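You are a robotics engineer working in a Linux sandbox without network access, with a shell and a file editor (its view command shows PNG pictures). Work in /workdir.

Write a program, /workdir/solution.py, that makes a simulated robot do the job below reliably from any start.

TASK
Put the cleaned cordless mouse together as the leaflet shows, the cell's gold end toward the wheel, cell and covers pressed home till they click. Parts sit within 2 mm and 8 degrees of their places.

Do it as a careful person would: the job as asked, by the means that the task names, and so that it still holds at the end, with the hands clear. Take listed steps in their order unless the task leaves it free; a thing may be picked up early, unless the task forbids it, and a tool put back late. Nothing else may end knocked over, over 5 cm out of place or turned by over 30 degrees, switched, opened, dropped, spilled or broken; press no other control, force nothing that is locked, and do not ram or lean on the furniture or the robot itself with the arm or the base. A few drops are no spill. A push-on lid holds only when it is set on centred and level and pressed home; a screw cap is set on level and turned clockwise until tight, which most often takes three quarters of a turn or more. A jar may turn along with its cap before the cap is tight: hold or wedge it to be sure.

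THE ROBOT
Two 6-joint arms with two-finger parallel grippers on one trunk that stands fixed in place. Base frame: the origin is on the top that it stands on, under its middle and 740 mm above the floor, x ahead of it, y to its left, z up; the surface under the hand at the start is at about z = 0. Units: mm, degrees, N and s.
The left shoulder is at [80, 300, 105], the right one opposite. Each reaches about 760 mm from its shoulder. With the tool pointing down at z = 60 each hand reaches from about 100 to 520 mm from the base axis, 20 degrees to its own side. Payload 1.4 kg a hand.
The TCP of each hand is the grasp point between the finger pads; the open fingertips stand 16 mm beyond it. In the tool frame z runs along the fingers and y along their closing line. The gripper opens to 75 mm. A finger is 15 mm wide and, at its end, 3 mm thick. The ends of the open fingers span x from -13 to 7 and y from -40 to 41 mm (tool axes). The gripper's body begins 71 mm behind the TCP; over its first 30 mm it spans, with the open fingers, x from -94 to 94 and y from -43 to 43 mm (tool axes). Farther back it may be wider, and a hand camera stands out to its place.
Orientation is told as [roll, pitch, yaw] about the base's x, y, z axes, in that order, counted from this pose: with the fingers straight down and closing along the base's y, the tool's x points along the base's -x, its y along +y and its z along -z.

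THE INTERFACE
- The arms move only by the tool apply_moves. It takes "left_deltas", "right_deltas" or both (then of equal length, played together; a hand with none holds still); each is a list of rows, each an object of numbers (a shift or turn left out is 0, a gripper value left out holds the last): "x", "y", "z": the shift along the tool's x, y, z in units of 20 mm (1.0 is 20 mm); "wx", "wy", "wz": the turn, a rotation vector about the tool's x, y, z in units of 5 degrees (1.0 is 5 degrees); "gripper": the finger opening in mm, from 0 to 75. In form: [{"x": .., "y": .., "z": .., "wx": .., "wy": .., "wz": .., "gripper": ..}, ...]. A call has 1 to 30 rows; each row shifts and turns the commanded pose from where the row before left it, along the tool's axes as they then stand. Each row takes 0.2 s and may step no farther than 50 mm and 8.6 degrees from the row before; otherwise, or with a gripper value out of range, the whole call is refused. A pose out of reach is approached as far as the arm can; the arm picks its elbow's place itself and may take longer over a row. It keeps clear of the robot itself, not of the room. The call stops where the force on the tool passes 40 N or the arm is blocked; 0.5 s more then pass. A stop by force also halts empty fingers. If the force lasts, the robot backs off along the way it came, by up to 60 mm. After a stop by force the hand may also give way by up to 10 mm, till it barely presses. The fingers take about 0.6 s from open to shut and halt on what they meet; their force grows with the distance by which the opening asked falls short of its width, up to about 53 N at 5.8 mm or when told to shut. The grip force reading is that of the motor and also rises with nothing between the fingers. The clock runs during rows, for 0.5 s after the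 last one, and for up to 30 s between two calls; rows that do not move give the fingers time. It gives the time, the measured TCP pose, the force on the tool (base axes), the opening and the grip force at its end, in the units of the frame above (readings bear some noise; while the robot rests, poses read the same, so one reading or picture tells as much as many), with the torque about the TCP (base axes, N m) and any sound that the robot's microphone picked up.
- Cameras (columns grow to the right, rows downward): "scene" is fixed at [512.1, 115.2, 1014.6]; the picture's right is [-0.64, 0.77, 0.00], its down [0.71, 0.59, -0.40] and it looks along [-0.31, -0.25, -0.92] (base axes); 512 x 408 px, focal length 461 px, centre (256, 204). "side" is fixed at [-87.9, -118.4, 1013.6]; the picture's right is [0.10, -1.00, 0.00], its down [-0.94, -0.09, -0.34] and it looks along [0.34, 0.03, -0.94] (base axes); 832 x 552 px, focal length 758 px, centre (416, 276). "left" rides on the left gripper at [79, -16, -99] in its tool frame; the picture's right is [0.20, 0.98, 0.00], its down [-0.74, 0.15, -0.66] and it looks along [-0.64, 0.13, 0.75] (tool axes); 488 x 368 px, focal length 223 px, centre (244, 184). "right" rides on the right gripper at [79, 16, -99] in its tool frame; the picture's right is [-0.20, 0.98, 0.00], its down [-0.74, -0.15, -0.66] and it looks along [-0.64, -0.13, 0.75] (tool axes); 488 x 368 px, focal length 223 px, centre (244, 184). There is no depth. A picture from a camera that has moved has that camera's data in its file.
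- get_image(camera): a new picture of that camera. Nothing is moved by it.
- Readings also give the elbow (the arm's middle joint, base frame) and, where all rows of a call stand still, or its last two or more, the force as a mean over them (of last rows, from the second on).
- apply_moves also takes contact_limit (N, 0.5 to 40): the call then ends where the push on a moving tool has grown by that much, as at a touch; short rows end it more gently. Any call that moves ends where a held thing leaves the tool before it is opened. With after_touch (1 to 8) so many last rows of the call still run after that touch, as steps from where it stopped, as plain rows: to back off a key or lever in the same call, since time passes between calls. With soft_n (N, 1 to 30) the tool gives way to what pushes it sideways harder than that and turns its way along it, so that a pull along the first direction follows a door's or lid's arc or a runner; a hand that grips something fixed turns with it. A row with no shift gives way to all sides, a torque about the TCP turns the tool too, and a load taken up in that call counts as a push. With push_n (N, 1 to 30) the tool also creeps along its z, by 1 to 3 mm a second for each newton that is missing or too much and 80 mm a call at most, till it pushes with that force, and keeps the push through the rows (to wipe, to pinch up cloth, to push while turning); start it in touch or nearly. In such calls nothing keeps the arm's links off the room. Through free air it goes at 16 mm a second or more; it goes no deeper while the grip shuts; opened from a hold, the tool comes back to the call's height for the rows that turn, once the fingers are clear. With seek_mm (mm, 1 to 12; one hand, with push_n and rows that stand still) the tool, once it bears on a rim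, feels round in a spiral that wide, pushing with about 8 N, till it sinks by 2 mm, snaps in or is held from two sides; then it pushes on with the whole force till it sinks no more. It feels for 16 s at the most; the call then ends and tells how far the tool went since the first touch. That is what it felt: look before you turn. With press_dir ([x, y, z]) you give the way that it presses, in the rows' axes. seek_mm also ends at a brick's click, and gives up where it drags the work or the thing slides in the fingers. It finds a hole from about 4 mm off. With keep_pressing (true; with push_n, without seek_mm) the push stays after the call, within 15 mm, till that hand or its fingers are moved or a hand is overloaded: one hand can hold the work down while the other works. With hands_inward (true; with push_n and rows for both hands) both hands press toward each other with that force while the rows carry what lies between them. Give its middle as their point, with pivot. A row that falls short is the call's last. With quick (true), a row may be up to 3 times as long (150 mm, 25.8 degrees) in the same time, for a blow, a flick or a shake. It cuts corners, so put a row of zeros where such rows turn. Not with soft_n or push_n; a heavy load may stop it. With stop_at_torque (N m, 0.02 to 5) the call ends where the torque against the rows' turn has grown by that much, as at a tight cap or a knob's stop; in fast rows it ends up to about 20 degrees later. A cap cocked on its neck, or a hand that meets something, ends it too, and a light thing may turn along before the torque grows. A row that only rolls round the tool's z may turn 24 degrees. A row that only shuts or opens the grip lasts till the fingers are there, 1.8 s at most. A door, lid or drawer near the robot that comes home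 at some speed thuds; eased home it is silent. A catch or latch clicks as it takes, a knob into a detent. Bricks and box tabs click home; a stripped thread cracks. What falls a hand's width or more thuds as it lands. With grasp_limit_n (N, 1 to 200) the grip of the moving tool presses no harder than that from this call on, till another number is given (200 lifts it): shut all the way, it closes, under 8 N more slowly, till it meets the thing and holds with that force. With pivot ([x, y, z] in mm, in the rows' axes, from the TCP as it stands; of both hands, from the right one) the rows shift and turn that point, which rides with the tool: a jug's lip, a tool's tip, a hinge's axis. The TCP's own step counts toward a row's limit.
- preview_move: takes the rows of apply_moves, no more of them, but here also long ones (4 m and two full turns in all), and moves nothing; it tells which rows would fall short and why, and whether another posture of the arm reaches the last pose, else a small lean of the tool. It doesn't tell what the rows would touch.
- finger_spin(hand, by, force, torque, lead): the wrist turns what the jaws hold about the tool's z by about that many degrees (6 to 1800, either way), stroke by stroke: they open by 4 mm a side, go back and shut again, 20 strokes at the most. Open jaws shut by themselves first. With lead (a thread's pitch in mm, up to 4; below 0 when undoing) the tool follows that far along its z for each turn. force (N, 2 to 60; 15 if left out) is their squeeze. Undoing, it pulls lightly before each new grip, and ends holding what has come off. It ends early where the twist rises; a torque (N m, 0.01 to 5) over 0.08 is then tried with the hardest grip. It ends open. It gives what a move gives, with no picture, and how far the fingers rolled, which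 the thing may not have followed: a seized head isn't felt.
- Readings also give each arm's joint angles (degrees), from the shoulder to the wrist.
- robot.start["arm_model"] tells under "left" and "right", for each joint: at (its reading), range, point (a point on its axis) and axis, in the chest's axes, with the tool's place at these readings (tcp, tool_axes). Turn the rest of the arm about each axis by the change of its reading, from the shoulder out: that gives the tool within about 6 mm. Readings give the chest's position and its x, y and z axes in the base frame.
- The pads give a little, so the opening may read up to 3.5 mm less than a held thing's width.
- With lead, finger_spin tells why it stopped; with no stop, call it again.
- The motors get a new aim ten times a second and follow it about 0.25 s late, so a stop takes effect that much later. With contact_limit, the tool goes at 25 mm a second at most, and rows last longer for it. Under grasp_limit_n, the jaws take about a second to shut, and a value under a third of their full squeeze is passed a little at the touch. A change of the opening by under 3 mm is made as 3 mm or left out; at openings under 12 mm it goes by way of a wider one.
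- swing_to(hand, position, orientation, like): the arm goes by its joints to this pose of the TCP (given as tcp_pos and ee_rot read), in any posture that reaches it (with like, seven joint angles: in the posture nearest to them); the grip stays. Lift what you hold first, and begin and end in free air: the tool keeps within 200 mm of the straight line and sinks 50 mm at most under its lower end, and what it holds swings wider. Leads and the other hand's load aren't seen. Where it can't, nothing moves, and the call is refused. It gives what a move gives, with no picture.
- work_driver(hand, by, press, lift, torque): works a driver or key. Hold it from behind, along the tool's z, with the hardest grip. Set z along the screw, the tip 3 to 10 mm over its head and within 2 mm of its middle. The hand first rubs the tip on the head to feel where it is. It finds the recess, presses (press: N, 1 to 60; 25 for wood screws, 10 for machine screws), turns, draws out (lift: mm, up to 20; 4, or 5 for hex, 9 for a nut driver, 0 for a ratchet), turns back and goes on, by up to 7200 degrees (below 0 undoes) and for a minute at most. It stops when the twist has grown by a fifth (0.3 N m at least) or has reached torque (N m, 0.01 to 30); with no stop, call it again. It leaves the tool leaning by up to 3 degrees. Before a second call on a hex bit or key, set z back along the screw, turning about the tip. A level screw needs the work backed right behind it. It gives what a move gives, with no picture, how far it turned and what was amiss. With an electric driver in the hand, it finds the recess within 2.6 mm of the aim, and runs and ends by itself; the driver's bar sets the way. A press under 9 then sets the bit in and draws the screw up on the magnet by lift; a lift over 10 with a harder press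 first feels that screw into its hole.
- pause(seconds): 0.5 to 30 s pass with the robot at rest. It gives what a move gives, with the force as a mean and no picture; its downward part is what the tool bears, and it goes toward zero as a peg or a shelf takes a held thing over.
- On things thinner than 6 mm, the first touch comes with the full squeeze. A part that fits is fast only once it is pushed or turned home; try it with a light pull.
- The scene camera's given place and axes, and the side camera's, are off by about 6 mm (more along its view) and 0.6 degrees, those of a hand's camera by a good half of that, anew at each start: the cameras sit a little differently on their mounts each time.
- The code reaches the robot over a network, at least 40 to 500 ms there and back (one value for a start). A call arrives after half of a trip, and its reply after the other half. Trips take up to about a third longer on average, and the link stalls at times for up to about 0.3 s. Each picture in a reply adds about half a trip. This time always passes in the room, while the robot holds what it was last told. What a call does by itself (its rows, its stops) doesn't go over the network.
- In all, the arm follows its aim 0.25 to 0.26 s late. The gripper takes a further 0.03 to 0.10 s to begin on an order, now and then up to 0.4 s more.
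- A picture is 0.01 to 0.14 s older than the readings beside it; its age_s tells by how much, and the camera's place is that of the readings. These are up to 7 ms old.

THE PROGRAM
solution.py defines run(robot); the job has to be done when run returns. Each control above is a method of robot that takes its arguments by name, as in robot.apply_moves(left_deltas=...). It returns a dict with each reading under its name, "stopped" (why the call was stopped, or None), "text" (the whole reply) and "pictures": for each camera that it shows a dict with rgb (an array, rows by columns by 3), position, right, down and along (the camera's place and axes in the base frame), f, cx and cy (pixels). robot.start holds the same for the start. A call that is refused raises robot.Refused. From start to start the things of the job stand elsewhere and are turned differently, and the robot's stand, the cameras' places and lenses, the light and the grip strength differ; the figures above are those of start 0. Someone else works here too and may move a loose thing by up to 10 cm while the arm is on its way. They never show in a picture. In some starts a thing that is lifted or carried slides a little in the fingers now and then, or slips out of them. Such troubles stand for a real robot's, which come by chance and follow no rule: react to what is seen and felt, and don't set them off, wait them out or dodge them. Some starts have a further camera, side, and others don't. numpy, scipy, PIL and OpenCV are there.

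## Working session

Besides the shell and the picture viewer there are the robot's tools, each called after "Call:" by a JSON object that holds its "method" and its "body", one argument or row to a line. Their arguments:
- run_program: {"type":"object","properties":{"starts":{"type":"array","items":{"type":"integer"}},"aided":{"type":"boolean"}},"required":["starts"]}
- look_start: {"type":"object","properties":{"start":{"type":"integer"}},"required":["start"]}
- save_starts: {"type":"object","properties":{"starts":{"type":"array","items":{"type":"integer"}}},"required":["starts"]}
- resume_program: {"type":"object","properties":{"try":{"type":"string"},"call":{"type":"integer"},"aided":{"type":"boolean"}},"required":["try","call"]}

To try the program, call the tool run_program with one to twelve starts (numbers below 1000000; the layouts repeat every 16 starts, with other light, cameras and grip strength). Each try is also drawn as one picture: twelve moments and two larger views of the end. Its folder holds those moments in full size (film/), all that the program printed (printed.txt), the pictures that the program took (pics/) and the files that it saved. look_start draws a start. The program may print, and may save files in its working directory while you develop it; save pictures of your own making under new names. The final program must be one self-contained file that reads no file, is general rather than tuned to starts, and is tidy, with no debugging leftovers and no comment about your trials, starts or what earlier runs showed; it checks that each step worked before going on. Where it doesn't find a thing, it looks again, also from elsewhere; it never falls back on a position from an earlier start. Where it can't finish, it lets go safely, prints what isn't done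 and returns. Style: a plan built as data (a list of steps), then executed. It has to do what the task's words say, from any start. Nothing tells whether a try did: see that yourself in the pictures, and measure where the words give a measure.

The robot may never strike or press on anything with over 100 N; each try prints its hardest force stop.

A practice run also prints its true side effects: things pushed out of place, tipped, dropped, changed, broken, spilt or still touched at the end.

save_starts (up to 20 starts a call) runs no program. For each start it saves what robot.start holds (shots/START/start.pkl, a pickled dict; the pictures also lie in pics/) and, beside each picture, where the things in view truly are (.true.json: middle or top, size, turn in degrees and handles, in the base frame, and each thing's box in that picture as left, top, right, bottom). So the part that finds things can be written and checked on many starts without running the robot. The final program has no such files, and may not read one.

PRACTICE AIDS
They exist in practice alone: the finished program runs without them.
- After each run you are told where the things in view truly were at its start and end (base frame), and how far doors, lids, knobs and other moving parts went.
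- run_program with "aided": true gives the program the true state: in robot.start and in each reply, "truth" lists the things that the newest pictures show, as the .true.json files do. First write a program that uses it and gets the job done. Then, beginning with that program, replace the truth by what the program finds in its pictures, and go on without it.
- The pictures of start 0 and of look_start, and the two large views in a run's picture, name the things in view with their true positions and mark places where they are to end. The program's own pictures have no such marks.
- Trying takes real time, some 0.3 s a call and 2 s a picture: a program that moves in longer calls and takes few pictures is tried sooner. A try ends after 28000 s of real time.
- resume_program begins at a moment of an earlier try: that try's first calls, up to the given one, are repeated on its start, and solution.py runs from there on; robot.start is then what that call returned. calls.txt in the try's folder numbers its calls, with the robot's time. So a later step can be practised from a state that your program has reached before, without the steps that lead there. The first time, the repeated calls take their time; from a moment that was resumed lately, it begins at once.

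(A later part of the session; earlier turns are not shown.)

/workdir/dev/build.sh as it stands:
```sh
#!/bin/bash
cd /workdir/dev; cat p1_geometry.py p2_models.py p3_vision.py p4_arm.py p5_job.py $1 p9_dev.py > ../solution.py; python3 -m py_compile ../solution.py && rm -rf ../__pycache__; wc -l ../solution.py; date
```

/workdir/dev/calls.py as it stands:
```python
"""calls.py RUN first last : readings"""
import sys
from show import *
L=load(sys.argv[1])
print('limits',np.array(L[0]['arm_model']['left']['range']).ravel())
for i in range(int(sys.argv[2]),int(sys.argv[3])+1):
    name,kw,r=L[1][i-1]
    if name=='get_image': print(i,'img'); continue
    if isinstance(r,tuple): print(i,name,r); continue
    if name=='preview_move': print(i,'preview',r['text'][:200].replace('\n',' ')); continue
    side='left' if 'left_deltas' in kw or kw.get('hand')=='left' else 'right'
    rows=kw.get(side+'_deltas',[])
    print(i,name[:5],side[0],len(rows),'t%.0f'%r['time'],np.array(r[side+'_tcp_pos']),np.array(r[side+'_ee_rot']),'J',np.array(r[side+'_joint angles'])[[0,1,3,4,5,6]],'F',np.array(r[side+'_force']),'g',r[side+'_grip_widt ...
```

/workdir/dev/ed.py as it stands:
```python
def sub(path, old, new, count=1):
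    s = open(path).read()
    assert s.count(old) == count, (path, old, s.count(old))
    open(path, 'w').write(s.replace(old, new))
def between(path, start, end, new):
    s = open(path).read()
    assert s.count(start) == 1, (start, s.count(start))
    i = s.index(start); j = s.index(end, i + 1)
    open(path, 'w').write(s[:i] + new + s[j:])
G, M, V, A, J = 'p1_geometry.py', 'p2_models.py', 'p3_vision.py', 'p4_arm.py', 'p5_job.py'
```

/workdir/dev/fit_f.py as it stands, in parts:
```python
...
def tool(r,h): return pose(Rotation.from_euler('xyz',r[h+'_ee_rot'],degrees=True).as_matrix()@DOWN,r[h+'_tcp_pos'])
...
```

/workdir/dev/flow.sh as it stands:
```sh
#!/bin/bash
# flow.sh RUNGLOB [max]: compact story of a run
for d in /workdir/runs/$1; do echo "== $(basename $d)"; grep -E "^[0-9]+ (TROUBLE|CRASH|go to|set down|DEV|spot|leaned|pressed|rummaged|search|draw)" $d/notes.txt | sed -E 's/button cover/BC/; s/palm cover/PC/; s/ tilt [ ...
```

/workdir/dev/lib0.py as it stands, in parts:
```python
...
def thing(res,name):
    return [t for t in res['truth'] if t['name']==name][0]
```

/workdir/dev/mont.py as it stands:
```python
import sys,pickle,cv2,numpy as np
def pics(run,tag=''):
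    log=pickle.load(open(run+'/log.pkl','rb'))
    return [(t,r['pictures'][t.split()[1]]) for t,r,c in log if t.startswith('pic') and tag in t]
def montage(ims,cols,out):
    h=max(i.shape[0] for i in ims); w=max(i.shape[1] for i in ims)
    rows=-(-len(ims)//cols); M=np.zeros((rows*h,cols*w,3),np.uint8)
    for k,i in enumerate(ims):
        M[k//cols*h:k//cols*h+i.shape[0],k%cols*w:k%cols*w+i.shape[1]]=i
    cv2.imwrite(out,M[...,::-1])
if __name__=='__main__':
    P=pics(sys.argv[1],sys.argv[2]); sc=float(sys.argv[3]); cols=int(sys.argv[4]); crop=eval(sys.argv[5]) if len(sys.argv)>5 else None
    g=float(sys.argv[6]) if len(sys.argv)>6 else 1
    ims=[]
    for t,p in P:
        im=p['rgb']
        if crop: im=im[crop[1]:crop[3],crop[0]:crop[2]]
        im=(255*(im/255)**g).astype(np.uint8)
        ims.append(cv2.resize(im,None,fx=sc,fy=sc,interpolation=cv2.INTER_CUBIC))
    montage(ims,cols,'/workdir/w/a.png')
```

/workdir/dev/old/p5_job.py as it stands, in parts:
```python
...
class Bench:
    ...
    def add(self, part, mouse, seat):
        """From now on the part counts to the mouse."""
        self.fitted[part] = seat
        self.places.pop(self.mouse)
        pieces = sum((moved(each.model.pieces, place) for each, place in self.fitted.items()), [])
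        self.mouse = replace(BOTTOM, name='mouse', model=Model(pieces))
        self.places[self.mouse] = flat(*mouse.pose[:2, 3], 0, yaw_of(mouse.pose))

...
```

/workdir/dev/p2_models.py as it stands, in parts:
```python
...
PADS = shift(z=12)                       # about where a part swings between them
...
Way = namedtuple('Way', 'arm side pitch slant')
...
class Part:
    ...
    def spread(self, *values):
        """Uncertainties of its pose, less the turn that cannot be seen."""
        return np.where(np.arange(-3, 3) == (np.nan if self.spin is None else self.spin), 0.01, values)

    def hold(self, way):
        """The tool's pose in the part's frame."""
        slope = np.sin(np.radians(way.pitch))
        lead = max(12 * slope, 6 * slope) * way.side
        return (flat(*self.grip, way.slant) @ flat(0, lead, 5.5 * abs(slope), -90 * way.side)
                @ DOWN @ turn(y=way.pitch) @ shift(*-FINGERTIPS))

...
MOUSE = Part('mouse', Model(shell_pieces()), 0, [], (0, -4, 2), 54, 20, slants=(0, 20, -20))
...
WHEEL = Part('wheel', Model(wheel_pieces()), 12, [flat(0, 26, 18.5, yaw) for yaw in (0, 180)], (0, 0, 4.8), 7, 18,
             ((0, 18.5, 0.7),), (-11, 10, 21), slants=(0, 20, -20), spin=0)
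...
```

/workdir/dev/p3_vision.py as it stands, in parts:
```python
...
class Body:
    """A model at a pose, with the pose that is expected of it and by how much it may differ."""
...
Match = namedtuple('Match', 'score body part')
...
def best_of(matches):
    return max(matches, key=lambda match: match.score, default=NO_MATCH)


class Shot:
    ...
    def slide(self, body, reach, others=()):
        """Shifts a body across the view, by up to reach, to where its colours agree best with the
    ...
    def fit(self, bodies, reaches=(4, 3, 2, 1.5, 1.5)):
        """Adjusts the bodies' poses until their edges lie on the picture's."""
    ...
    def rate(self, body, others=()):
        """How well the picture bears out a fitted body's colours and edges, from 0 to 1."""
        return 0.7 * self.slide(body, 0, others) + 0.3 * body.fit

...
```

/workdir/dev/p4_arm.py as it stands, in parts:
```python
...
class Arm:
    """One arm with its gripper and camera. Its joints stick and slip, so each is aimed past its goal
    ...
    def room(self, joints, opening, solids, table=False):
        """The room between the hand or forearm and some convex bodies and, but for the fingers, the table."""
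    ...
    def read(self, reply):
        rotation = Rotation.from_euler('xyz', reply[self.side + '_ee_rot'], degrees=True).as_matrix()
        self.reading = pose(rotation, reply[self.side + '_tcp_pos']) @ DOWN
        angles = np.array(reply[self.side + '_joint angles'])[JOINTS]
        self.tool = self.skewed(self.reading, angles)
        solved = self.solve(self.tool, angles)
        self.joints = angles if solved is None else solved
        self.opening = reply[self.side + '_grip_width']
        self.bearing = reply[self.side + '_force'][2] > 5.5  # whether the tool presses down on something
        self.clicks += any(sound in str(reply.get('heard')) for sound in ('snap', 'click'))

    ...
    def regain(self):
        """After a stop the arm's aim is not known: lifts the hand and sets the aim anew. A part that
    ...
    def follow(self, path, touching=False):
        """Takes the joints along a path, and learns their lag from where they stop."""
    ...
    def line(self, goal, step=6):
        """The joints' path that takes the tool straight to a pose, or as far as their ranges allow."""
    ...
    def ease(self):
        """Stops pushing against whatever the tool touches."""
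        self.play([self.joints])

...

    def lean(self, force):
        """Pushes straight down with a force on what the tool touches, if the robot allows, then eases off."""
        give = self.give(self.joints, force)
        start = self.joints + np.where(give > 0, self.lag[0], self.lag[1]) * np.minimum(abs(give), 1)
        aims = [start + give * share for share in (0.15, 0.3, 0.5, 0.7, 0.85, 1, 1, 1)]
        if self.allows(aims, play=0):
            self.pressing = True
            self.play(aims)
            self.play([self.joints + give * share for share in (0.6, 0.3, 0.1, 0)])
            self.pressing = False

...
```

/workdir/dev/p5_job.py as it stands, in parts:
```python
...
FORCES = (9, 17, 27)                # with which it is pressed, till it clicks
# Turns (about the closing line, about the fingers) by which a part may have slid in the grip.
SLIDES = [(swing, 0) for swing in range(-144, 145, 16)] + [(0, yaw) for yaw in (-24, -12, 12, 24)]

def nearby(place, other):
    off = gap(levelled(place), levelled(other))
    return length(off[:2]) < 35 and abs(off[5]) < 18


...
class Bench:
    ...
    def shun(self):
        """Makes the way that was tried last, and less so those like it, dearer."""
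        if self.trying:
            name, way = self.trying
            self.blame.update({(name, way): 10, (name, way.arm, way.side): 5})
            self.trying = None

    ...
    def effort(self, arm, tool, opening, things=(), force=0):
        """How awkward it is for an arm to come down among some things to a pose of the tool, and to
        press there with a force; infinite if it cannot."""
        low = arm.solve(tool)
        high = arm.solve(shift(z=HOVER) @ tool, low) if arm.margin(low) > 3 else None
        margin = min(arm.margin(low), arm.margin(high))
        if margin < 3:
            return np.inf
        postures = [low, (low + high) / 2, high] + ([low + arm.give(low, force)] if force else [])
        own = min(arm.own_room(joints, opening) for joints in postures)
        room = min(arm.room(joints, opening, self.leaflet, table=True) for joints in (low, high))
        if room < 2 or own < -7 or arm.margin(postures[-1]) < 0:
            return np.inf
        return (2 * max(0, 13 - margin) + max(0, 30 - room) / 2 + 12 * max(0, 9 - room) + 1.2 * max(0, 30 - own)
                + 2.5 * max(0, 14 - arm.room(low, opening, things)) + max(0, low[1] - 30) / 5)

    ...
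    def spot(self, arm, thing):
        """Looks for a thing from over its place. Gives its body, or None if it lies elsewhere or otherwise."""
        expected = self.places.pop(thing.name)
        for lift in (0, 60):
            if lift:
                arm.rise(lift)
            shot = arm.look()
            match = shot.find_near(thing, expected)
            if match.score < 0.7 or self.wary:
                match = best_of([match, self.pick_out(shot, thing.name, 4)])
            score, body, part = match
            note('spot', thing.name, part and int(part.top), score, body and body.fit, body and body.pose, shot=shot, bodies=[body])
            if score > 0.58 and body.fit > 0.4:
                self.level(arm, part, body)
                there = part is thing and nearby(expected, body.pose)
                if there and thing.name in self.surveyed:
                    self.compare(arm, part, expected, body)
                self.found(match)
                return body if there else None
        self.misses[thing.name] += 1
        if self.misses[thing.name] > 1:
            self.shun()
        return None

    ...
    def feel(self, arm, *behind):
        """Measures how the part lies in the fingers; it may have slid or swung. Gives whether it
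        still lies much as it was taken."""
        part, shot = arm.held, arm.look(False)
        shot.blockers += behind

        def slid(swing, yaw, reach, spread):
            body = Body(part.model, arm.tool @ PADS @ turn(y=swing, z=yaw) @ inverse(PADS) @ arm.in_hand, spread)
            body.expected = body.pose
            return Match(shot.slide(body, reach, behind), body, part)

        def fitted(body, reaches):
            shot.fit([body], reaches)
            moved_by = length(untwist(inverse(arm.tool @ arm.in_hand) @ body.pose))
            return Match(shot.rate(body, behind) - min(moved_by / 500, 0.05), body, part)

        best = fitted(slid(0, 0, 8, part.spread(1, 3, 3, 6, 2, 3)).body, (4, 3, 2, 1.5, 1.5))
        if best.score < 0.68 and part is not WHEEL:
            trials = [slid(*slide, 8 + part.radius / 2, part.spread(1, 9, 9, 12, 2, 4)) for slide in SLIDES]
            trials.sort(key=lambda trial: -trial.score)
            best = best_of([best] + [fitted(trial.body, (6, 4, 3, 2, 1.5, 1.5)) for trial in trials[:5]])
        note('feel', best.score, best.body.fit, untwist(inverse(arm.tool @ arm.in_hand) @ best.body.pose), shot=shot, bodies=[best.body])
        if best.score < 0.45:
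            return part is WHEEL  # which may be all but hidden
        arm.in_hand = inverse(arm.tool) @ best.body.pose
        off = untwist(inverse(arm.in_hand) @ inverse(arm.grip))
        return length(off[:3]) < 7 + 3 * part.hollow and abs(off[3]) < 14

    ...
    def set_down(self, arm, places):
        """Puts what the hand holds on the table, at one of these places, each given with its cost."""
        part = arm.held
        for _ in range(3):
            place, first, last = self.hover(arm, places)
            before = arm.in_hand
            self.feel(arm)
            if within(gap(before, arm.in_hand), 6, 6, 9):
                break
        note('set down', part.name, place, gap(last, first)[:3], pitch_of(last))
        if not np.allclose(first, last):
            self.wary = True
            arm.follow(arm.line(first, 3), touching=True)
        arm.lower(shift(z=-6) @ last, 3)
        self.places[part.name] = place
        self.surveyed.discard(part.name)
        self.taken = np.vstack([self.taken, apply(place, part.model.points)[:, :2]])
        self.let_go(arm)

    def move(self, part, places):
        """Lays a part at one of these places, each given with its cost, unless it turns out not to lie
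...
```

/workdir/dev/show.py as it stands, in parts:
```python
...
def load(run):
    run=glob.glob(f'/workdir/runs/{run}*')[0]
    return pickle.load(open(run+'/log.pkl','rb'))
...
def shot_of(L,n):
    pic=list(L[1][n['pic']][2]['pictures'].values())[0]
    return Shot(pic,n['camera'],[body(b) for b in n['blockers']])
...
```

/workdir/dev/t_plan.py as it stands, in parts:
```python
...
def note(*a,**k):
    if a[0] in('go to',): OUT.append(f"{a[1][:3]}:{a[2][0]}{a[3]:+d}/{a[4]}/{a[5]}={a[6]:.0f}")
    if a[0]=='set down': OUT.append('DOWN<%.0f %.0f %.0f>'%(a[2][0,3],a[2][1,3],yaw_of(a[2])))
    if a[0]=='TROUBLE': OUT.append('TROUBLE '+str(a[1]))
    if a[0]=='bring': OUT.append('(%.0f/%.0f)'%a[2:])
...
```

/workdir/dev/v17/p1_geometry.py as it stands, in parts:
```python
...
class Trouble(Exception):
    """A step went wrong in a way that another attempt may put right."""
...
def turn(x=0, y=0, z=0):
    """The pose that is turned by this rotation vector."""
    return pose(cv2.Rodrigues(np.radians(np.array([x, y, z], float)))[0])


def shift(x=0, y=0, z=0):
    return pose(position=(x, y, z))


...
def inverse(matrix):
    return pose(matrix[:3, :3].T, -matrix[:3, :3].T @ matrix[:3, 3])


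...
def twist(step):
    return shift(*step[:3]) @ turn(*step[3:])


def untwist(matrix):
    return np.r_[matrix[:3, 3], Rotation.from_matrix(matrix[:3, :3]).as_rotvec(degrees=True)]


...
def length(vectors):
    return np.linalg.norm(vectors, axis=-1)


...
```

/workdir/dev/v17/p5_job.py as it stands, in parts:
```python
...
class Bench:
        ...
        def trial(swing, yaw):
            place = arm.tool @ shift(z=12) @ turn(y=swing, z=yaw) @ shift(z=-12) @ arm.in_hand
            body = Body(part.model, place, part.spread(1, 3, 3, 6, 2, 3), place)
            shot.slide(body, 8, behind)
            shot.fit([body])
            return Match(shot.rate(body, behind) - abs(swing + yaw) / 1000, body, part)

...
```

```bash
cd /workdir/dev; ./flow.sh '020_*' 60
```

```text
== 020_start17
8 mouse L -1 0 -20 23|9 see18 81 <414 108 2 16>|17 !! the mouse has slid in the fingers|26 set down mouse <310 60 0 -62> [87 44 65] -40|39 BC R 1 40 0 20|40 see29 86 <374 -54 0 5>|52 set down BC <190 0 0 150> [18 32 24] -40|57 DEV flipped BC|65 BC L -1 -40 0 47|66 see29 72 <176 -17 6 150>|79 set down BC <170 40 0 -30> [-6 -10 8] 40|91 BC R -1 -40 0 49|92 see54 86 <169 34 3 -28>|105 set down BC <210 -80 0 -120> [-3 2 2] 40|116 BC L -1 0 0 12|117 see29 80 <207 -84 5 -117>|133 see18 86 <314 61 3 -55>|148 9+|157 PC R -1 40 0 20|158 see29 84 <169 -166 -0 -126>|170 set down PC <190 0 0 60> [-26 15 20] -40|175 DEV flipped PC|183 PC L -1 0 0 53|184 see30 71 <203 -14 5 70>|191 PC R -1 40 0 28|192 see29 75 <207 -5 12 -108>|198 PC L -1 0 0 42|199 see30 69 <206 -13 3 70>|205 PC R -1 40 0 46|206 see29 67 <200 -4 11 -109>|212 PC L -1 0 0 42|213 see30 74 <204 -11 3 70>|219 PC R 1 -40 0 47|220 see30 66 <194 -4 0 70>|236 set down PC <170 -20 0 30> [-3 6 5] 40|247 PC L 1 -40 0 49|248 see54 85 <160 -21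 6 29>|263 set down PC <210 -100 0 -90> [4 0 2] 40|271 PC L 1 0 0 5|272 see29 75 <210 -101 1 -89>|292 see34 77 <311 62 0 -54>|320 9-|323 17+|
== 020_start2
9 mouse R -1 0 0 0|10 see18 87 <351 -160 1 -44>|21 set down mouse <230 -60 0 -60> 0|28 BC R 1 40 0 20|29 see29 91 <270 -283 3 -150>|31 BC R 1 40 0 20|32 see29 94 <272 -281 1 -150>|51 set down BC <330 -100 0 180> [0 40 26] -40|56 DEV flipped BC|64 BC L -1 -40 0 47|65 see29 77 <328 -118 4 -179>|77 set down BC <270 160 0 150> [5 9 6] 40|86 BC L 1 40 0 18|87 see54 77 <266 168 -2 150>|102 set down BC <330 -100 0 0> [0 -3 2] -40|114 BC R -1 0 0 2|115 see29 87 <335 -99 -1 -0>|126 see18 83 <229 -60 2 -59>|139 9+|145 PC R -1 34 0 53|146 see29 77 <173 -339 7 -121>|158 set down PC <330 -100 0 0> [0 27 18] -40|163 DEV flipped PC|171 PC L 1 -40 0 47|172 see30 73 <331 -136 5 2>|184 set down PC <270 160 0 150> [-4 -8 6] 40|193 PC L -1 40 0 18|194 see54 79 <275 154 0 149>|209 set down PC <330 -100 0 180> [0 -3 2] -40|221 PC R 1 0 0 15|222 see29 85 <334 -104 -1 179>|234 set down PC <170 100 0 90> -0|244 PC L 1 0 0 4|245 see29 90 <166 101 -2 89>|259 see34 74 <222 -66 4 -60>|289 9-|292 17+|
== 020_start3
9 mouse L -1 0 0 0|10 see18 87 <276 67 0 179>|21 set down mouse <270 0 0 -120> 0|28 BC L -1 -34 0 58|29 see29 81 <359 -107 3 -162>|43 set down BC <290 100 0 -30> [-20 -36 27] 40|48 DEV flipped BC|55 BC L 1 40 0 39|56 see29 85 <293 110 -1 -27>|74 set down BC <230 100 0 0> [0 -13 9] -40|79 !! the L arm was stopped (stopped in row 11 (left hand): the force on the tool passed its limit at 40 N (th|87 set down BC <230 100 0 -0> [-0 -12 8] -40|99 BC R -1 -40 0 70|100 see54 87 <218 109 13 -5>|116 set down BC <290 -120 0 60> [3 -2 2] 40|124 BC R -1 0 0 11|125 see29 78 <294 -122 -0 59>|138 see18 84 <273 11 8 -126>|150 9+|157 PC R -1 34 0 37|158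 see29 83 <279 -235 -4 43>|173 !! the R arm was stopped (stopped in row 8 (right hand): the held thing L the tool|181 PC L 1 -40 0 51|182 see29 80 <264 -226 6 42>|199 set down PC <290 100 0 150> [-18 -32 24] 40|204 DEV flipped PC|211 PC L -1 34 0 70|212 see30 81 <296 112 -1 150>|220 !! the fingers do not get to the PC|222 PC L -1 40 0 73|223 see30 73 <292 111 0 151>|239 !! the fingers do not get to the PC|246 PC R 1 -34 0 78|247 see30 74 <294 121 10 149>|261 !! the R arm was stopped (stopped in row 15 (right hand): the held thing L the tool|267 PC L 1 -34 0 78|268 see30 77 <340 84 -0 135>|293 set down PC <230 100 0 150> [-6 -11 8] 40|304 PC R 1 -40 0 68|305 see54 84 <216 102 12 147>|317 set down PC <230 120 0 -90> [3 0 2] 40|325 PC R 1 0 0 26|326 see29 76 <233 122 8 -92>|339 see34 79 <267 -1 3 -123>|357 9-|360 17+|
== 020_start4
9 BC L -1 -40 0 49|10 see29 79 <311 -141 -4 154>|13 BC L 1 40 0 38|14 see29 90 <311 -144 -2 155>|28 set down BC <330 -40 0 30> [19 -32 25] -40|33 DEV flipped BC|41 BC R 1 40 0 17|42 see29 84 <320 -17 -3 33>|55 set down BC <330 -20 0 -150> [-6 10 8] -40|67 BC L -1 -40 0 58|68 see54 88 <327 -29 -0 -148>|80 set down BC <250 140 0 -30> [-1 -3 2] 40|88 BC L -1 0 0 5|89 see29 87 <256 142 -2 -27>|101 see18 83 <234 -49 5 178>|117 9+|126 PC R -1 40 -22 51|127 see29 83 <269 -231 -9 -108>|144 !! the R arm was stopped (stopped in row 25 (right hand): the held thing L the tool|152 PC R -1 19 0 118|153 see29 90 <307 -139 -3 -70>|165 set down PC <330 -40 0 30> [-13 23 17] -40|170 DEV flipped PC|178 PC R -1 34 0 75|179 see30 69 <348 -73 10 34>|189 !! the R arm was stopped (stopped in row 9 (right hand): the held thing L the tool|196 PC R 1 -40 0 50|197 see30 73 <358 -80 8 32>|213 set down PC <330 -80 0 0> [0 10 7] 40|225 PC L 1 -40 0 59|226 see54 82 <331 -84 -0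 1>|245 set down PC <250 140 0 150> [-2 -3 3] 40|256 PC R 1 -10 0 23|257 see29 80 <238 161 11 154>|273 see34 72 <232 -37 8 177>|291 9-|294 17-|300 PC R 1 0 0 0|302 see34 88 <231 -36 9 177>|316 pressed+|
```

```bash
cd /workdir/dev; export OMP_NUM_THREADS=1; awk '$1>=8 && $1<=27' ../runs/020_start17/notes.txt | cut -c1-130; awk '$1>=211 && $1<=240' ../runs/020_start3/notes.txt | cut -c1-130;  python3 calls.py 020_start3 72 80; python3 show.py 020_start17 17,26,184,192,206,220 120 300 6 raw
```

```text
8 go to mouse left -1 0 -20 23.47
9 spot mouse 18 0.81 0.90 <414.0 108.2 2.5 yaw 16.7 tilt 2.9>
10 near [13.4 3.1 -28.3 -2.3 0.2 1.6]
12 track mouse 0.75 0.91 [0.8 1.3 0.4 -0.1 0.1 0.3]
12 near [-1.1 0.5 -1.1 0.1 0.4 0.1]
12 near [-1.1 0.5 -26.0 0.1 0.4 0.1]
14 track mouse 0.73 0.86 [0.0 -0.5 -0.1 0.0 -0.0 -0.0]
14 near [-1.2 0.5 -0.8 0.2 0.5 0.1]
15 gripped 55.10 [2.9 0.7 -0.8]
17 feel 0.51 0.41 [-0.0 -19.9 -5.2 -130.9 -1.7 -0.4]
17 TROUBLE the mouse has slid in the fingers
23 feel 0.49 0.30 [-2.6 -0.2 2.3 9.7 9.6 4.6]
26 feel 0.50 0.29 [-0.2 1.7 -0.5 0.8 -0.5 0.4]
26 set down mouse <310.0 60.0 0.0 yaw -62.9 tilt 0.0> [87.6 44.8 65.6] -40.00
211 go to palm cover left -1 34 0 70.14
212 spot palm cover 30 0.81 0.89 <296.2 112.5 -1.3 yaw 150.1 tilt 1.5>
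213 near [-3.2 2.2 -33.4 0.2 -1.2 -2.4]
215 track palm cover 0.77 0.86 [-1.6 -0.4 -0.2 -0.7 -0.3 0.1]
215 near [2.2 -0.8 -0.4 1.0 0.2 -0.2]
215 near [2.2 -0.8 -21.2 1.0 0.2 -0.2]
219 track palm cover 0.75 0.89 [-0.9 0.1 0.6 0.0 0.2 0.1]
219 near [-0.4 -0.1 0.3 -0.1 0.9 0.8]
220 TROUBLE the fingers do not get to the palm cover
220 bring palm cover 73.69 0.00
222 go to palm cover left -1 40 0 73.69
223 spot palm cover 30 0.73 0.66 <292.7 111.4 0.3 yaw 151.1 tilt 2.5>
224 near [2.9 2.3 -33.5 -1.2 2.2 -0.2]
226 track palm cover 0.76 0.82 [-1.7 -0.6 -0.8 0.2 0.3 0.5]
226 near [4.0 0.9 -0.1 -0.3 -0.3 0.5]
228 track palm cover 0.75 0.74 [-0.2 -0.6 1.0 -0.3 0.2 -0.1]
228 near [0.6 1.3 1.3 0.4 -0.1 0.3]
228 near [0.6 1.3 -19.5 0.4 -0.1 0.3]
238 track palm cover 0.75 0.77 [-0.4 1.8 -0.3 -0.1 -0.3 -0.2]
238 near [-1.6 -1.5 0.4 -0.2 2.0 0.3]
239 TROUBLE the fingers do not get to the palm cover
239 bring palm cover 78.14 0.00
limits [-148.  173.  -88.  118.    0.    0.    2.  175.  -88.   88.    2.  178. -118.  118.]
72 apply l 30 t190 [229.7 105.7  78. ] [ -1.  -39.9 -90.1] J [ 35.1 -19.  135.1  39.2  57.7 -48.1] F [-0.4 -0.9  1.3] g 52.8   
73 apply l 5 t191 [230.7 104.6  48. ] [ -0.7 -40.  -90.3] J [ 35.2 -16.8 140.7  31.   57.7 -48. ] F [ 0.2 -0.3  1.1] g 52.8   
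74 img
75 apply l 12 t196 [228.9 106.4  23.7] [ -1.4 -39.9 -89.7] J [ 34.9 -14.3 144.9  24.8  57.4 -48. ] F [-0.8  1.4  4.3] g 52.8   
76 apply l 11 t199 [232.1 110.2  19.4] [  0.1 -42.9 -91.6] J [ 32.  -14.7 147.5  21.9  54.1 -51.2] F [-0.4  0.5  3.2] g 52.8  stopped in row 11 (left hand): the force on the tool passed its limit at 40 N (the readings are from after the stop); the commanded pose is now the measured one 
77 apply l 5 t201 [228.2 112.3  60.3] [ -1.  -42.5 -91. ] J [ 32.1 -19.5 140.3  34.8  54.1 -51.3] F [ 0.3  0.2 -1.7] g 52.8   
78 swing l 0 t202 [228.  112.9  59.5] [ -1.2 -42.3 -90.7] J [ 31.9 -19.4 140.3  35.   54.  -51.3] F [-0.6  0.1 -1. ] g 52.8   
79 pause r 0 t203 [  74.1 -528.9  121.9] [ -1.2  -1.2 -84.8] J [-85.5  -0.9 106.   73.7  91.1  -0.7] F [-0.6  0.5 -0.9] g 74.9   
80 preview every row is in reach
```

View /workdir/w/a.png

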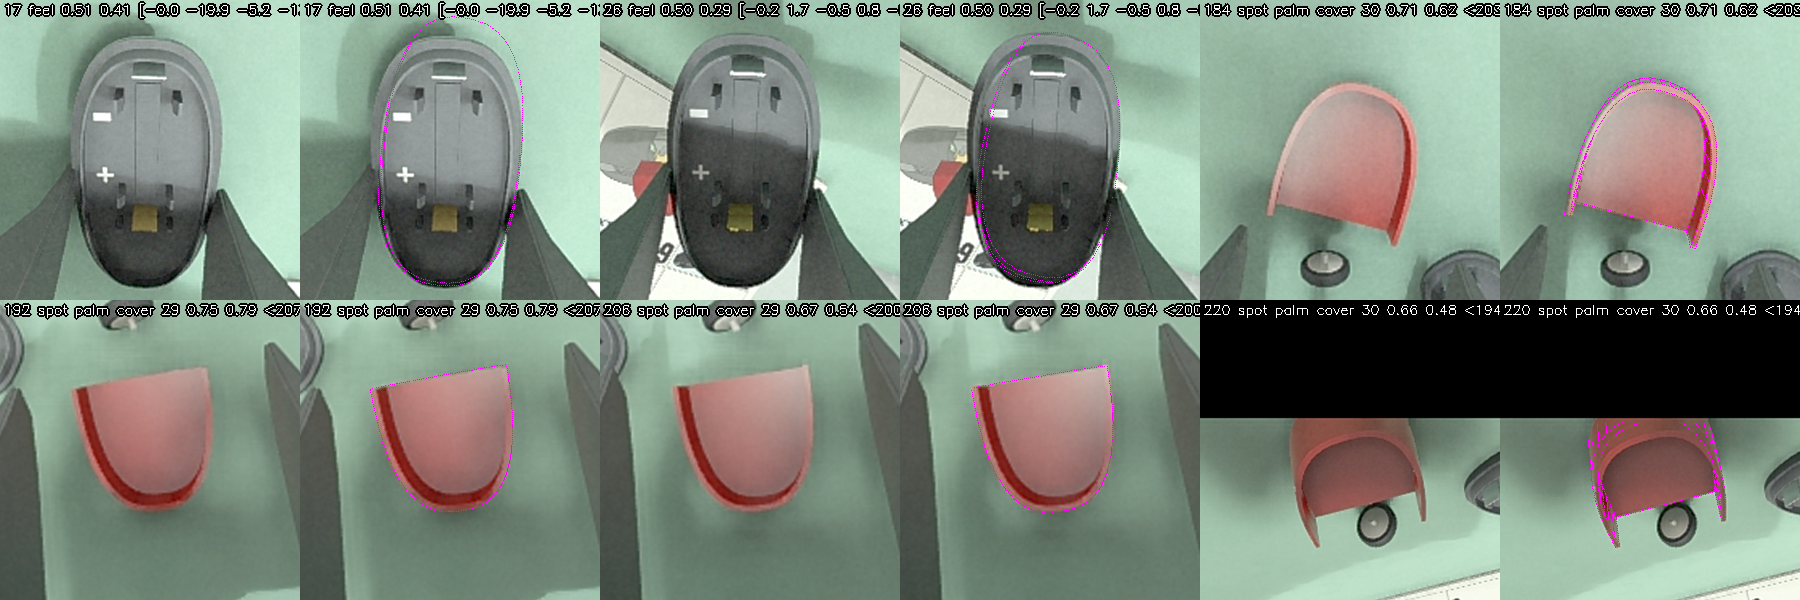

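```bash
cd /workdir/dev; export OMP_NUM_THREADS=1; python3 calls.py 020_start3 214 238 | cut -c1-125; cat > t_feel3.py <<'EOF'
from dv import *
from show import *
L=load('020_start17'); p=MOUSE
n=[n for n in L[2] if n['call']==17 and n['kind']=='feel'][0]
in_hand=inverse(p.hold(Way(None,-1,0,0)))
s=shot_of(L,n); tool=s.blockers[0].pose; behind=s.blockers[1:]; res=[]
for swing,yaw in [(0,0),(0,-24),(0,-12),(0,12),(0,24),(16,0),(-16,0),(128,0),(-128,0)]:
    place=tool@PADS@turn(y=swing,z=yaw)@inverse(PADS)@in_hand
    b=Body(p.model,place,p.spread(1,9,9,12,2,4),place); sc=s.slide(b,8+p.radius/2,behind); s.fit([b],(6,4,3,2,1.5,1.5)); r=s.rate(b,behind)
    b2=Body(p.model,place,p.spread(3,9,9,12,2,6)); s.slide(b2,8+p.radius/2,behind); s.fit([b2],(6,4,3,2,1.5,1.5)); r2=s.rate(b2,behind)
    print(swing,yaw, round(sc,2), round(r,2), untwist(inverse(tool@in_hand)@b.pose), round(r2,2), untwist(inverse(tool@in_hand)@b2.pose))
EOF
python3 t_feel3.py
```

```text
limits [-148.  173.  -88.  118.    0.    0.    2.  175.  -88.   88.    2.  178. -118.  118.]
214 apply l 10 t537 [298.1 120.2  52.7] [   2.7   34.2 -119.3] J [ 59.9  24.2 105.3  67.  120.5 -55.7] F [ 0.1 -0.2  1.4] g 7
215 img
216 apply l 8 t540 [302.2 120.   39.8] [   3.1   35.  -119.4] J [ 59.7  26.  106.4  64.1 121.5 -56. ] F [-2.1  0.5  7.1] g 70
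217 apply l 2 t540 [301.3 118.7  40.7] [   3.3   35.1 -119.5] J [ 59.9  25.9 106.4  64.2 121.6 -55.9] F [ 0.3 -0.6  2.3] g 71
218 apply l 4 t542 [301.3 119.   41.9] [   3.2   35.5 -119.8] J [ 60.1  25.9 106.3  64.5 122.  -56. ] F [ 1.  -0.8  0.2] g 71
219 img
220 apply l 12 t545 [301.3 119.8  85.8] [   2.3   35.9 -120.3] J [ 60.   22.5 100.7  74.3 121.9 -56. ] F [ 0.6  1.3 -1.5] g 7
221 preview every row is in reach
222 apply l 11 t548 [297.4 119.9  86.5] [   2.9   40.7 -119.1] J [ 61.7  25.4  99.6  77.2 125.2 -51.3] F [-0.7  0.1  1.3] g 7
223 img
224 preview every row is in reach
225 apply l 10 t564 [297.9 121.3  52.3] [   1.1   38.6 -120.6] J [ 60.8  27.3 103.8  69.8 123.2 -53.9] F [-0.9 -0.4  0.9] g 7
226 img
227 apply l 4 t566 [301.4 121.2  51.9] [   1.9   38.4 -120. ] J [ 60.4  27.2 103.8  69.  123.5 -54.3] F [ 0.  -0.9 -0.3] g 71
228 img
229 apply l 8 t568 [304.5 122.3  45.8] [   4.4   39.6 -118.1] J [ 60.4  28.  104.9  66.8 125.3 -52.9] F [-1.9  0.2  7.8] g 70
230 apply l 2 t569 [303.7 120.8  46.8] [   4.6   39.6 -118.2] J [ 60.7  27.9 104.9  66.9 125.4 -52.9] F [-1.4  0.7  3.5] g 71
231 apply l 4 t570 [303.7 121.1  46.9] [   4.4   39.6 -118.4] J [ 60.7  27.9 104.8  66.9 125.4 -53. ] F [ 0.3 -1.1  0.8] g 71
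232 apply l 4 t572 [303.5 120.8  47.3] [   4.4   39.7 -118.6] J [ 60.8  27.8 104.8  67.  125.4 -53.1] F [ 2.5 -0.7 -0.1] g 71
233 apply l 4 t573 [303.5 121.2  47.2] [   4.    39.8 -118.9] J [ 60.7  27.9 104.8  67.2 125.4 -53.2] F [2.  0.  0.4] g 71.1 
234 apply l 4 t575 [301.9 123.9  49. ] [   2.7   40.2 -119.8] J [ 60.7  27.9 104.8  68.2 125.3 -53.4] F [ 0.2 -0.1  0.3] g 71
235 apply l 4 t576 [301.9 124.2  49.1] [   2.4   40.3 -120.1] J [ 60.6  27.8 104.8  68.3 125.3 -53.6] F [0.9 0.6 0.9] g 71.1 
236 apply l 4 t578 [301.7 123.8  49.1] [   2.5   40.3 -120. ] J [ 60.7  27.8 104.8  68.3 125.3 -53.5] F [-0.7  0.5  1.4] g 71
237 apply l 4 t579 [303.3 122.   47.9] [   3.7   39.9 -119. ] J [ 60.7  27.8 104.8  67.5 125.3 -53.2] F [ 1.2 -0.8  0.3] g 71
238 img
0 0 0.6 0.56 [-0.91  1.59 -4.73  2.26  1.13  5.63] 0.57 [-1.21  1.5  -4.58  2.75  1.96  6.32]
0 -24 0.53 0.43 [ 2.39 -6.04  8.31 -5.41 -0.1  22.74] 0.42 [ 4.07  2.77 -4.01  2.45 -0.93 20.05]
0 -12 0.62 0.69 [ 0.44 -3.68  1.45  0.17  0.15  9.34] 0.69 [ 0.43 -3.67  1.45  0.16  0.16  9.34]
0 12 0.54 0.38 [ -0.    -1.14  10.69  -1.94  -1.22 -14.68] 0.41 [ -2.62   1.92   3.55  -0.31   1.54 -11.98]
0 24 0.51 0.38 [  7.3   14.22  15.63   0.28   0.69 -22.69] 0.38 [  6.37  15.29  14.59   0.47  -0.47 -21.95]
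16 0 0.55 0.43 [ -0.31  10.83   7.11 -17.2    0.04   2.23] 0.42 [  0.28  11.18   8.27 -16.33   0.44   1.33]
-16 0 0.62 0.54 [-0.88  0.33 -2.59 16.04  2.17  5.09] 0.54 [-0.89  0.35 -2.68 15.97  2.15  5.14]
128 0 0.65 0.55 [  -0.24  -18.33   -5.67 -127.47    0.43    0.48] 0.56 [   1.4   -21.5    -3.05 -122.11    0.62    0.4 ]
-128 0 0.44 0.3 [ -0.29  -1.51  14.78 123.34  -0.64  -0.07] 0.31 [ -2.97   4.67  15.05 129.05  -0.21  -0.35]
```

```bash
cd /workdir/dev; python3 - <<'EOF'
from ed import *
between(J, "# Turns (about the closing", "\n\ndef nearby", '''# Turns (about the closing line, about the fingers) by which a part may have slid or swung in the grip.
SLIDES = [(0, 11), (0, -11), (14, 0), (-14, 0), (0, 22), (0, -22)]
SWINGS = [(sign * swing, 0) for swing in range(28, 141, 16) for sign in (1, -1)]
''')
between(J, "        def slid(swing, yaw, reach, spread):", "        note('feel'", '''        def turned(swing, yaw, reach):
            spread = part.spread(1, reach / 2.5, reach / 2.5, 0.7 * reach, 2, 3)
            body = Body(part.model, arm.tool @ PADS @ turn(y=swing, z=yaw) @ inverse(PADS) @ arm.in_hand, spread)
            body.expected = body.pose
            return Match(shot.slide(body, reach, behind), body, part)

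        def fitted(trial, *reaches):
            shot.fit([trial.body], reaches + (4, 3, 2, 1.5, 1.5))
            change = length(untwist(inverse(arm.tool @ arm.in_hand) @ trial.body.pose))
            return trial._replace(score=shot.rate(trial.body, behind) - min(change / 700, 0.1))

        best = fitted(turned(0, 0, 8))
        for slide in SLIDES if part is not WHEEL else ():
            if best.score < 0.68:
                best = best_of([best, fitted(turned(*slide, 10))])
        if best.score < 0.64 and part is not WHEEL:
            trials = sorted((turned(*swing, 8 + part.radius / 2) for swing in SWINGS), key=lambda trial: -trial.score)
            best = best_of([best] + [fitted(trial, 6) for trial in trials[:5]])
''')
sub(J, '''                if there and thing.name in self.surveyed:''', '''                if part is not thing:
                    self.shun()
                if there and thing.name in self.surveyed:''')
sub(J, '''                + 2.5 * max(0, 14 - arm.room(low, opening, things)) + max(0, low[1] - 30) / 5)''',
 '''                + 2.5 * max(0, 14 - among) + 10 * max(0, -among) + max(0, low[1] - 30) / 5)''')
sub(J, '''            return np.inf
        return (2 * max(0, 13''', '''            return np.inf
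        among = arm.room(low, opening, things)
        return (2 * max(0, 13''')
between(J, "        if not np.allclose(first, last):\n            self.wary", "        self.places[part.name] = place", '''        self.wary |= not np.allclose(first, last)
        arm.land([shift(z=12) @ first, first, last, shift(z=-6) @ last])
''')
sub(A, '''    def lean(self, force):''', '''    def land(self, stops):
        """Goes down through some poses in short steps, and no deeper while the tool bears hard on the table."""
        lift = 0
        for start, end in zip(stops, stops[1:]):
            whole = untwist(inverse(start) @ end)
            count = int(np.ceil((start[2, 3] - end[2, 3]) / 4.5))
            for k in range(1, count + 1):
                self.follow(self.line(shift(z=lift) @ start @ twist(whole * k / count), 3), touching=True)
                lift += 4.5 * (self.load > 13)
        self.ease()

    def lean(self, force):''')
sub(A, '''        self.bearing = reply[self.side + '_force'][2] > 5.5  # whether the tool presses down on something
''', '''        self.load = reply[self.side + '_force'][2]
        self.bearing = self.load > 5.5  # whether the tool presses down on something
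''')
EOF
cat > x_drop.py <<'EOF'
RNG = np.random.default_rng()
DROPPED = set()
_send = Arm.send
def send(self, rows, **options):
    if self.held and self.held.name not in DROPPED and len(rows) > 14 and (self.held.name != 'mouse' or RNG.random() < .3):
        DROPPED.add(self.held.name)
        k = min(len(rows), 30) - 1 - RNG.integers(0, 4) if RNG.random() < 0.45 else RNG.integers(3, min(len(rows), 30))
        rows = [dict(r) for r in rows[:k + 1]]
        rows[max(0, k - 2)]['gripper'] = float(self.opening + 4)
        self.move(rows)
        note('DEV drop', self.held.name, self.tool[:3, 3])
        self.held = None
        self.regain()
        raise Trouble('dropped')
    return _send(self, rows, **options)
Arm.send = send
EOF
./build.sh x_drop.py
```

```text
1877 ../solution.py
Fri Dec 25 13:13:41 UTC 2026
```

Call:
{"method": "run_program", "body": {
  "starts": [96,98,99,101,102,103,104,105]
}}

```text
start 96: the program ran to its end; ended at 1215 s after 551 calls; force stops 0; side effects: none; picture: runs/021_start96/film.png
truly, at the start (base frame, mm): mouse bottom shell middle [265.0, 178.0, 10.0], turned -116.0 degrees; mouse board middle [192.0, -316.0, 8.0], turned -93.0 degrees; mouse wheel middle [285.0, -147.0, 12.0], turned 2.0 degrees; penlight cell middle [198.0, -60.0, 7.0], turned -169.0 degrees; button cover middle [237.0, -216.0, 14.0], turned 116.0 degrees; palm cover middle [274.0, -318.0, 15.0], turned 163.0 degrees; leaflet middle [570.0, -262.0, 133.0], turned -87.0 degrees; scorched cell middle [279.0, 485.0, 13.0], turned -90.0 degrees; spare cell rest middle [278.0, 485.0, 3.0], turned -90.0 degrees; cell rest middle [268.0, 80.0, 3.0], turned -90.0 degrees; wheel holder middle [318.0, 5.0, 5.0], turned -90.0 degrees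; pack cover middle [278.0, 700.0, 20.0], turned -90.0 degrees; battery pack shell middle [278.0, 700.0, 16.0], turned -90.0 degrees; leaflet middle [587.0, 700.0, 133.0], turned -90.0 degrees
truly, at the end (base frame, mm): mouse bottom shell middle [161.0, 97.0, 10.0], turned 115.0 degrees; mouse board middle [141.0, 89.0, 13.0], turned 114.0 degrees; mouse wheel middle [138.0, 87.0, 19.0], turned 114.0 degrees; button cover middle [137.0, 86.0, 20.0], turned 115.0 degrees; palm cover middle [186.0, 109.0, 20.0], turned 114.0 degrees; scorched cell middle [279.0, 485.0, 13.0], turned -90.0 degrees; spare cell rest middle [278.0, 485.0, 3.0], turned -90.0 degrees; pack cover middle [278.0, 700.0, 20.0], turned -90.0 degrees; battery pack shell middle [278.0, 700.0, 16.0], turned -90.0 degrees

start 98: the program ran to its end; ended at 1533 s after 553 calls; force stops 0; side effects: none; picture: runs/021_start98/film.png
truly, at the start (base frame, mm): mouse bottom shell middle [354.0, -154.0, 10.0], turned -46.0 degrees; mouse board middle [162.0, 19.0, 8.0], turned -104.0 degrees; mouse wheel middle [189.0, 176.0, 12.0], turned 12.0 degrees; penlight cell middle [49.0, -79.0, 7.0], turned 7.0 degrees; button cover middle [314.0, -258.0, 14.0], turned -168.0 degrees; palm cover middle [171.0, -345.0, 15.0], turned -121.0 degrees; leaflet middle [567.0, -209.0, 133.0], turned -91.0 degrees; scorched cell middle [279.0, 485.0, 13.0], turned -90.0 degrees; spare cell rest middle [278.0, 485.0, 3.0], turned -90.0 degrees; cell rest middle [268.0, 80.0, 3.0], turned -90.0 degrees; wheel holder middle [318.0, 5.0, 5.0], turned -90.0 degrees; pack cover middle [278.0, 700.0, 20.0], turned -90.0 degrees; battery pack shell middle [278.0, 700.0, 16.0], turned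 -90.0 degrees; leaflet middle [587.0, 700.0, 133.0], turned -90.0 degrees
truly, at the end (base frame, mm): mouse bottom shell middle [206.0, -52.0, 10.0], turned -60.0 degrees; mouse board middle [225.0, -40.0, 13.0], turned -60.0 degrees; mouse wheel middle [188.0, -51.0, 14.0], turned 26.0 degrees; penlight cell middle [49.0, -79.0, 7.0], turned 7.0 degrees; button cover middle [314.0, -258.0, 14.0], turned -168.0 degrees; palm cover middle [171.0, -345.0, 15.0], turned -121.0 degrees; spare cell rest middle [278.0, 485.0, 3.0], turned -90.0 degrees; pack cover middle [278.0, 700.0, 20.0], turned -90.0 degrees; battery pack shell middle [278.0, 700.0, 16.0], turned -90.0 degrees
Gave up: there is no grip in which the wheel can be fitted. Not done: drop the wheel into its forks; press the cell in, gold end toward the wheel; press the button cover on; press the palm cover on

start 99: the program ran to its end; ended at 597 s after 264 calls; force stops 0; side effects: none; picture: runs/021_start99/film.png
truly, at the start (base frame, mm): mouse bottom shell middle [278.0, 72.0, 10.0], turned -178.0 degrees; mouse board middle [208.0, -94.0, 8.0], turned 15.0 degrees; mouse wheel middle [166.0, 41.0, 12.0], turned 65.0 degrees; penlight cell middle [383.0, 21.0, 7.0], turned -104.0 degrees; button cover middle [357.0, -104.0, 14.0], turned -161.0 degrees; palm cover middle [285.0, -233.0, 15.0], turned 48.0 degrees; wheel holder middle [318.0, 205.0, 5.0], turned -90.0 degrees; cell rest middle [268.0, 280.0, 3.0], turned -90.0 degrees; leaflet middle [596.0, 17.0, 133.0], turned -96.0 degrees; scorched cell middle [279.0, 685.0, 13.0], turned -90.0 degrees; spare cell rest middle [278.0, 685.0, 3.0], turned -90.0 degrees
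truly, at the end (base frame, mm): mouse bottom shell middle [265.0, -1.0, 10.0], turned -120.0 degrees; mouse board middle [286.0, -195.0, 12.0], turned 176.0 degrees; mouse wheel middle [166.0, 41.0, 12.0], turned 65.0 degrees; penlight cell middle [383.0, 21.0, 7.0], turned -104.0 degrees; button cover middle [357.0, -104.0, 14.0], turned -161.0 degrees; palm cover middle [285.0, -233.0, 15.0], turned 48.0 degrees; scorched cell middle [279.0, 685.0, 13.0], turned -90.0 degrees; spare cell rest middle [278.0, 685.0, 3.0], turned -90.0 degrees; cell rest middle [268.0, 280.0, 3.0], turned -90.0 degrees; wheel holder middle [318.0, 205.0, 5.0], turned -90.0 degrees; battery pack shell middle [278.0, 900.0, 16.0], turned -90.0 degrees
Gave up: the board was not found. Not done: seat the board on its pins; drop the wheel into its forks; press the cell in, gold end toward the wheel; press the button cover on; press the palm cover on

start 101: the program ran to its end; ended at 1038 s after 500 calls; force stops 0; side effects: none; picture: runs/021_start101/film.png
truly, at the start (base frame, mm): mouse bottom shell middle [262.0, -134.0, 10.0], turned 168.0 degrees; mouse board middle [172.0, 137.0, 8.0], turned -119.0 degrees; mouse wheel middle [231.0, 24.0, 12.0], turned -141.0 degrees; penlight cell middle [323.0, 34.0, 7.0], turned -8.0 degrees; button cover middle [292.0, 141.0, 14.0], turned -73.0 degrees; palm cover middle [143.0, -88.0, 15.0], turned -67.0 degrees; wheel holder middle [218.0, 205.0, 5.0], turned -90.0 degrees; cell rest middle [168.0, 280.0, 3.0], turned -90.0 degrees; leaflet middle [477.0, 12.0, 133.0], turned -84.0 degrees
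truly, at the end (base frame, mm): mouse bottom shell middle [267.0, -57.0, 10.0], turned 120.0 degrees; mouse board middle [248.0, -67.0, 13.0], turned 118.0 degrees; mouse wheel middle [244.0, -69.0, 19.0], turned -60.0 degrees; penlight cell middle [285.0, -46.0, 13.0], turned 120.0 degrees; button cover middle [244.0, -70.0, 20.0], turned 120.0 degrees; palm cover middle [290.0, -43.0, 20.0], turned 120.0 degrees; cell rest middle [168.0, 280.0, 3.0], turned -90.0 degrees; wheel holder middle [218.0, 205.0, 5.0], turned -90.0 degrees

start 102: the program ran to its end; ended at 1681 s after 618 calls; force stops 0; side effects: none; picture: runs/021_start102/film.png
truly, at the start (base frame, mm): mouse bottom shell middle [370.0, 165.0, 10.0], turned 8.0 degrees; mouse board middle [123.0, 96.0, 8.0], turned -6.0 degrees; mouse wheel middle [272.0, -113.0, 12.0], turned -92.0 degrees; penlight cell middle [289.0, 78.0, 7.0], turned -71.0 degrees; button cover middle [131.0, -97.0, 14.0], turned 95.0 degrees; palm cover middle [290.0, -215.0, 15.0], turned -53.0 degrees; wheel holder middle [268.0, 155.0, 5.0], turned -90.0 degrees; cell rest middle [218.0, 230.0, 3.0], turned -90.0 degrees; leaflet middle [539.0, -46.0, 133.0], turned -87.0 degrees; scorched cell middle [229.0, 635.0, 13.0], turned -90.0 degrees; spare cell rest middle [228.0, 635.0, 3.0], turned -90.0 degrees
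truly, at the end (base frame, mm): mouse bottom shell middle [218.0, 11.0, 10.0], turned -88.0 degrees; mouse wheel middle [244.0, 12.0, 19.0], turned 92.0 degrees; button cover middle [245.0, 12.0, 20.0], turned -87.0 degrees; palm cover middle [187.0, 3.0, 20.0], turned -84.0 degrees; scorched cell middle [229.0, 635.0, 13.0], turned -90.0 degrees; spare cell rest middle [228.0, 635.0, 3.0], turned -90.0 degrees; cell rest middle [218.0, 230.0, 3.0], turned -90.0 degrees; pack cover middle [228.0, 850.0, 20.0], turned -90.0 degrees; battery pack shell middle [228.0, 850.0, 16.0], turned -90.0 degrees; wheel holder middle [268.0, 155.0, 5.0], turned -90.0 degrees
Gave up: the mouse was not found. Not done: press the palm cover on

start 103: the program ran to its end; ended at 1038 s after 306 calls; force stops 0; side effects: none; picture: runs/021_start103/film.png
truly, at the start (base frame, mm): mouse bottom shell middle [205.0, -246.0, 10.0], turned 57.0 degrees; mouse board middle [188.0, 162.0, 8.0], turned -103.0 degrees; mouse wheel middle [192.0, -40.0, 12.0], turned 97.0 degrees; penlight cell middle [280.0, 48.0, 7.0], turned 66.0 degrees; button cover middle [114.0, 6.0, 14.0], turned -133.0 degrees; palm cover middle [368.0, 0.0, 15.0], turned 179.0 degrees; wheel holder middle [268.0, 205.0, 5.0], turned -90.0 degrees; cell rest middle [218.0, 280.0, 3.0], turned -90.0 degrees; leaflet middle [557.0, 70.0, 133.0], turned -91.0 degrees
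truly, at the end (base frame, mm): mouse bottom shell middle [231.0, -96.0, 10.0], turned 105.0 degrees; mouse board middle [206.0, -103.0, 17.0], turned 105.0 degrees; mouse wheel middle [197.0, -52.0, 8.0], turned 129.0 degrees; penlight cell middle [280.0, 48.0, 7.0], turned 66.0 degrees; button cover middle [114.0, 6.0, 14.0], turned -133.0 degrees; palm cover middle [368.0, 0.0, 15.0], turned 179.0 degrees; cell rest middle [218.0, 280.0, 3.0], turned -90.0 degrees; wheel holder middle [268.0, 205.0, 5.0], turned -90.0 degrees
Gave up: there is no grip in which the board can be fitted. Not done: seat the board on its pins; drop the wheel into its forks; press the cell in, gold end toward the wheel; press the button cover on; press the palm cover on

start 104: the program ran to its end; ended at 2021 s after 689 calls; force stops 0; side effects: none; picture: runs/021_start104/film.png
truly, at the start (base frame, mm): mouse bottom shell middle [204.0, -49.0, 10.0], turned 173.0 degrees; mouse board middle [461.0, 182.0, 8.0], turned 124.0 degrees; mouse wheel middle [323.0, 61.0, 12.0], turned -102.0 degrees; penlight cell middle [374.0, 159.0, 7.0], turned 10.0 degrees; button cover middle [168.0, 212.0, 14.0], turned -113.0 degrees; palm cover middle [308.0, -151.0, 15.0], turned 135.0 degrees; cell rest middle [268.0, 230.0, 3.0], turned -90.0 degrees; wheel holder middle [318.0, 155.0, 5.0], turned -90.0 degrees; leaflet middle [599.0, 23.0, 133.0], turned -91.0 degrees; scorched cell middle [279.0, 635.0, 13.0], turned -90.0 degrees; spare cell rest middle [278.0, 635.0, 3.0], turned -90.0 degrees
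truly, at the end (base frame, mm): mouse bottom shell middle [257.0, -55.0, 10.0], turned 72.0 degrees; mouse board middle [236.0, -48.0, 13.0], turned 73.0 degrees; mouse wheel middle [232.0, -47.0, 19.0], turned -107.0 degrees; penlight cell middle [374.0, 159.0, 7.0], turned 10.0 degrees; button cover middle [168.0, 212.0, 14.0], turned -113.0 degrees; palm cover middle [308.0, -151.0, 15.0], turned 135.0 degrees; scorched cell middle [279.0, 635.0, 13.0], turned -90.0 degrees; spare cell rest middle [278.0, 635.0, 3.0], turned -90.0 degrees; cell rest middle [268.0, 230.0, 3.0], turned -90.0 degrees; pack cover middle [278.0, 850.0, 20.0], turned -90.0 degrees; battery pack shell middle [278.0, 850.0, 16.0], turned -90.0 degrees
Gave up: no hand reaches the wheel. Not done: drop the wheel into its forks; press the cell in, gold end toward the wheel; press the button cover on; press the palm cover on

start 105: the program ran to its end; ended at 1197 s after 540 calls; force stops 0; side effects: none; picture: runs/021_start105/film.png
truly, at the start (base frame, mm): mouse bottom shell middle [161.0, -16.0, 10.0], turned -100.0 degrees; mouse board middle [341.0, 29.0, 8.0], turned -15.0 degrees; mouse wheel middle [255.0, 158.0, 12.0], turned 88.0 degrees; penlight cell middle [346.0, 290.0, 7.0], turned 20.0 degrees; button cover middle [359.0, 118.0, 14.0], turned -3.0 degrees; palm cover middle [207.0, -126.0, 15.0], turned -36.0 degrees; wheel holder middle [318.0, 205.0, 5.0], turned -90.0 degrees; cell rest middle [268.0, 280.0, 3.0], turned -90.0 degrees; leaflet middle [586.0, 52.0, 133.0], turned -79.0 degrees
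truly, at the end (base frame, mm): mouse bottom shell middle [213.0, 32.0, 10.0], turned -92.0 degrees; mouse wheel middle [238.0, 31.0, 19.0], turned -94.0 degrees; penlight cell middle [192.0, 33.0, 14.0], turned -93.0 degrees; button cover middle [240.0, 31.0, 20.0], turned -93.0 degrees; palm cover middle [186.0, 33.0, 20.0], turned -92.0 degrees; cell rest middle [268.0, 280.0, 3.0], turned -90.0 degrees; wheel holder middle [318.0, 205.0, 5.0], turned -90.0 degrees
```

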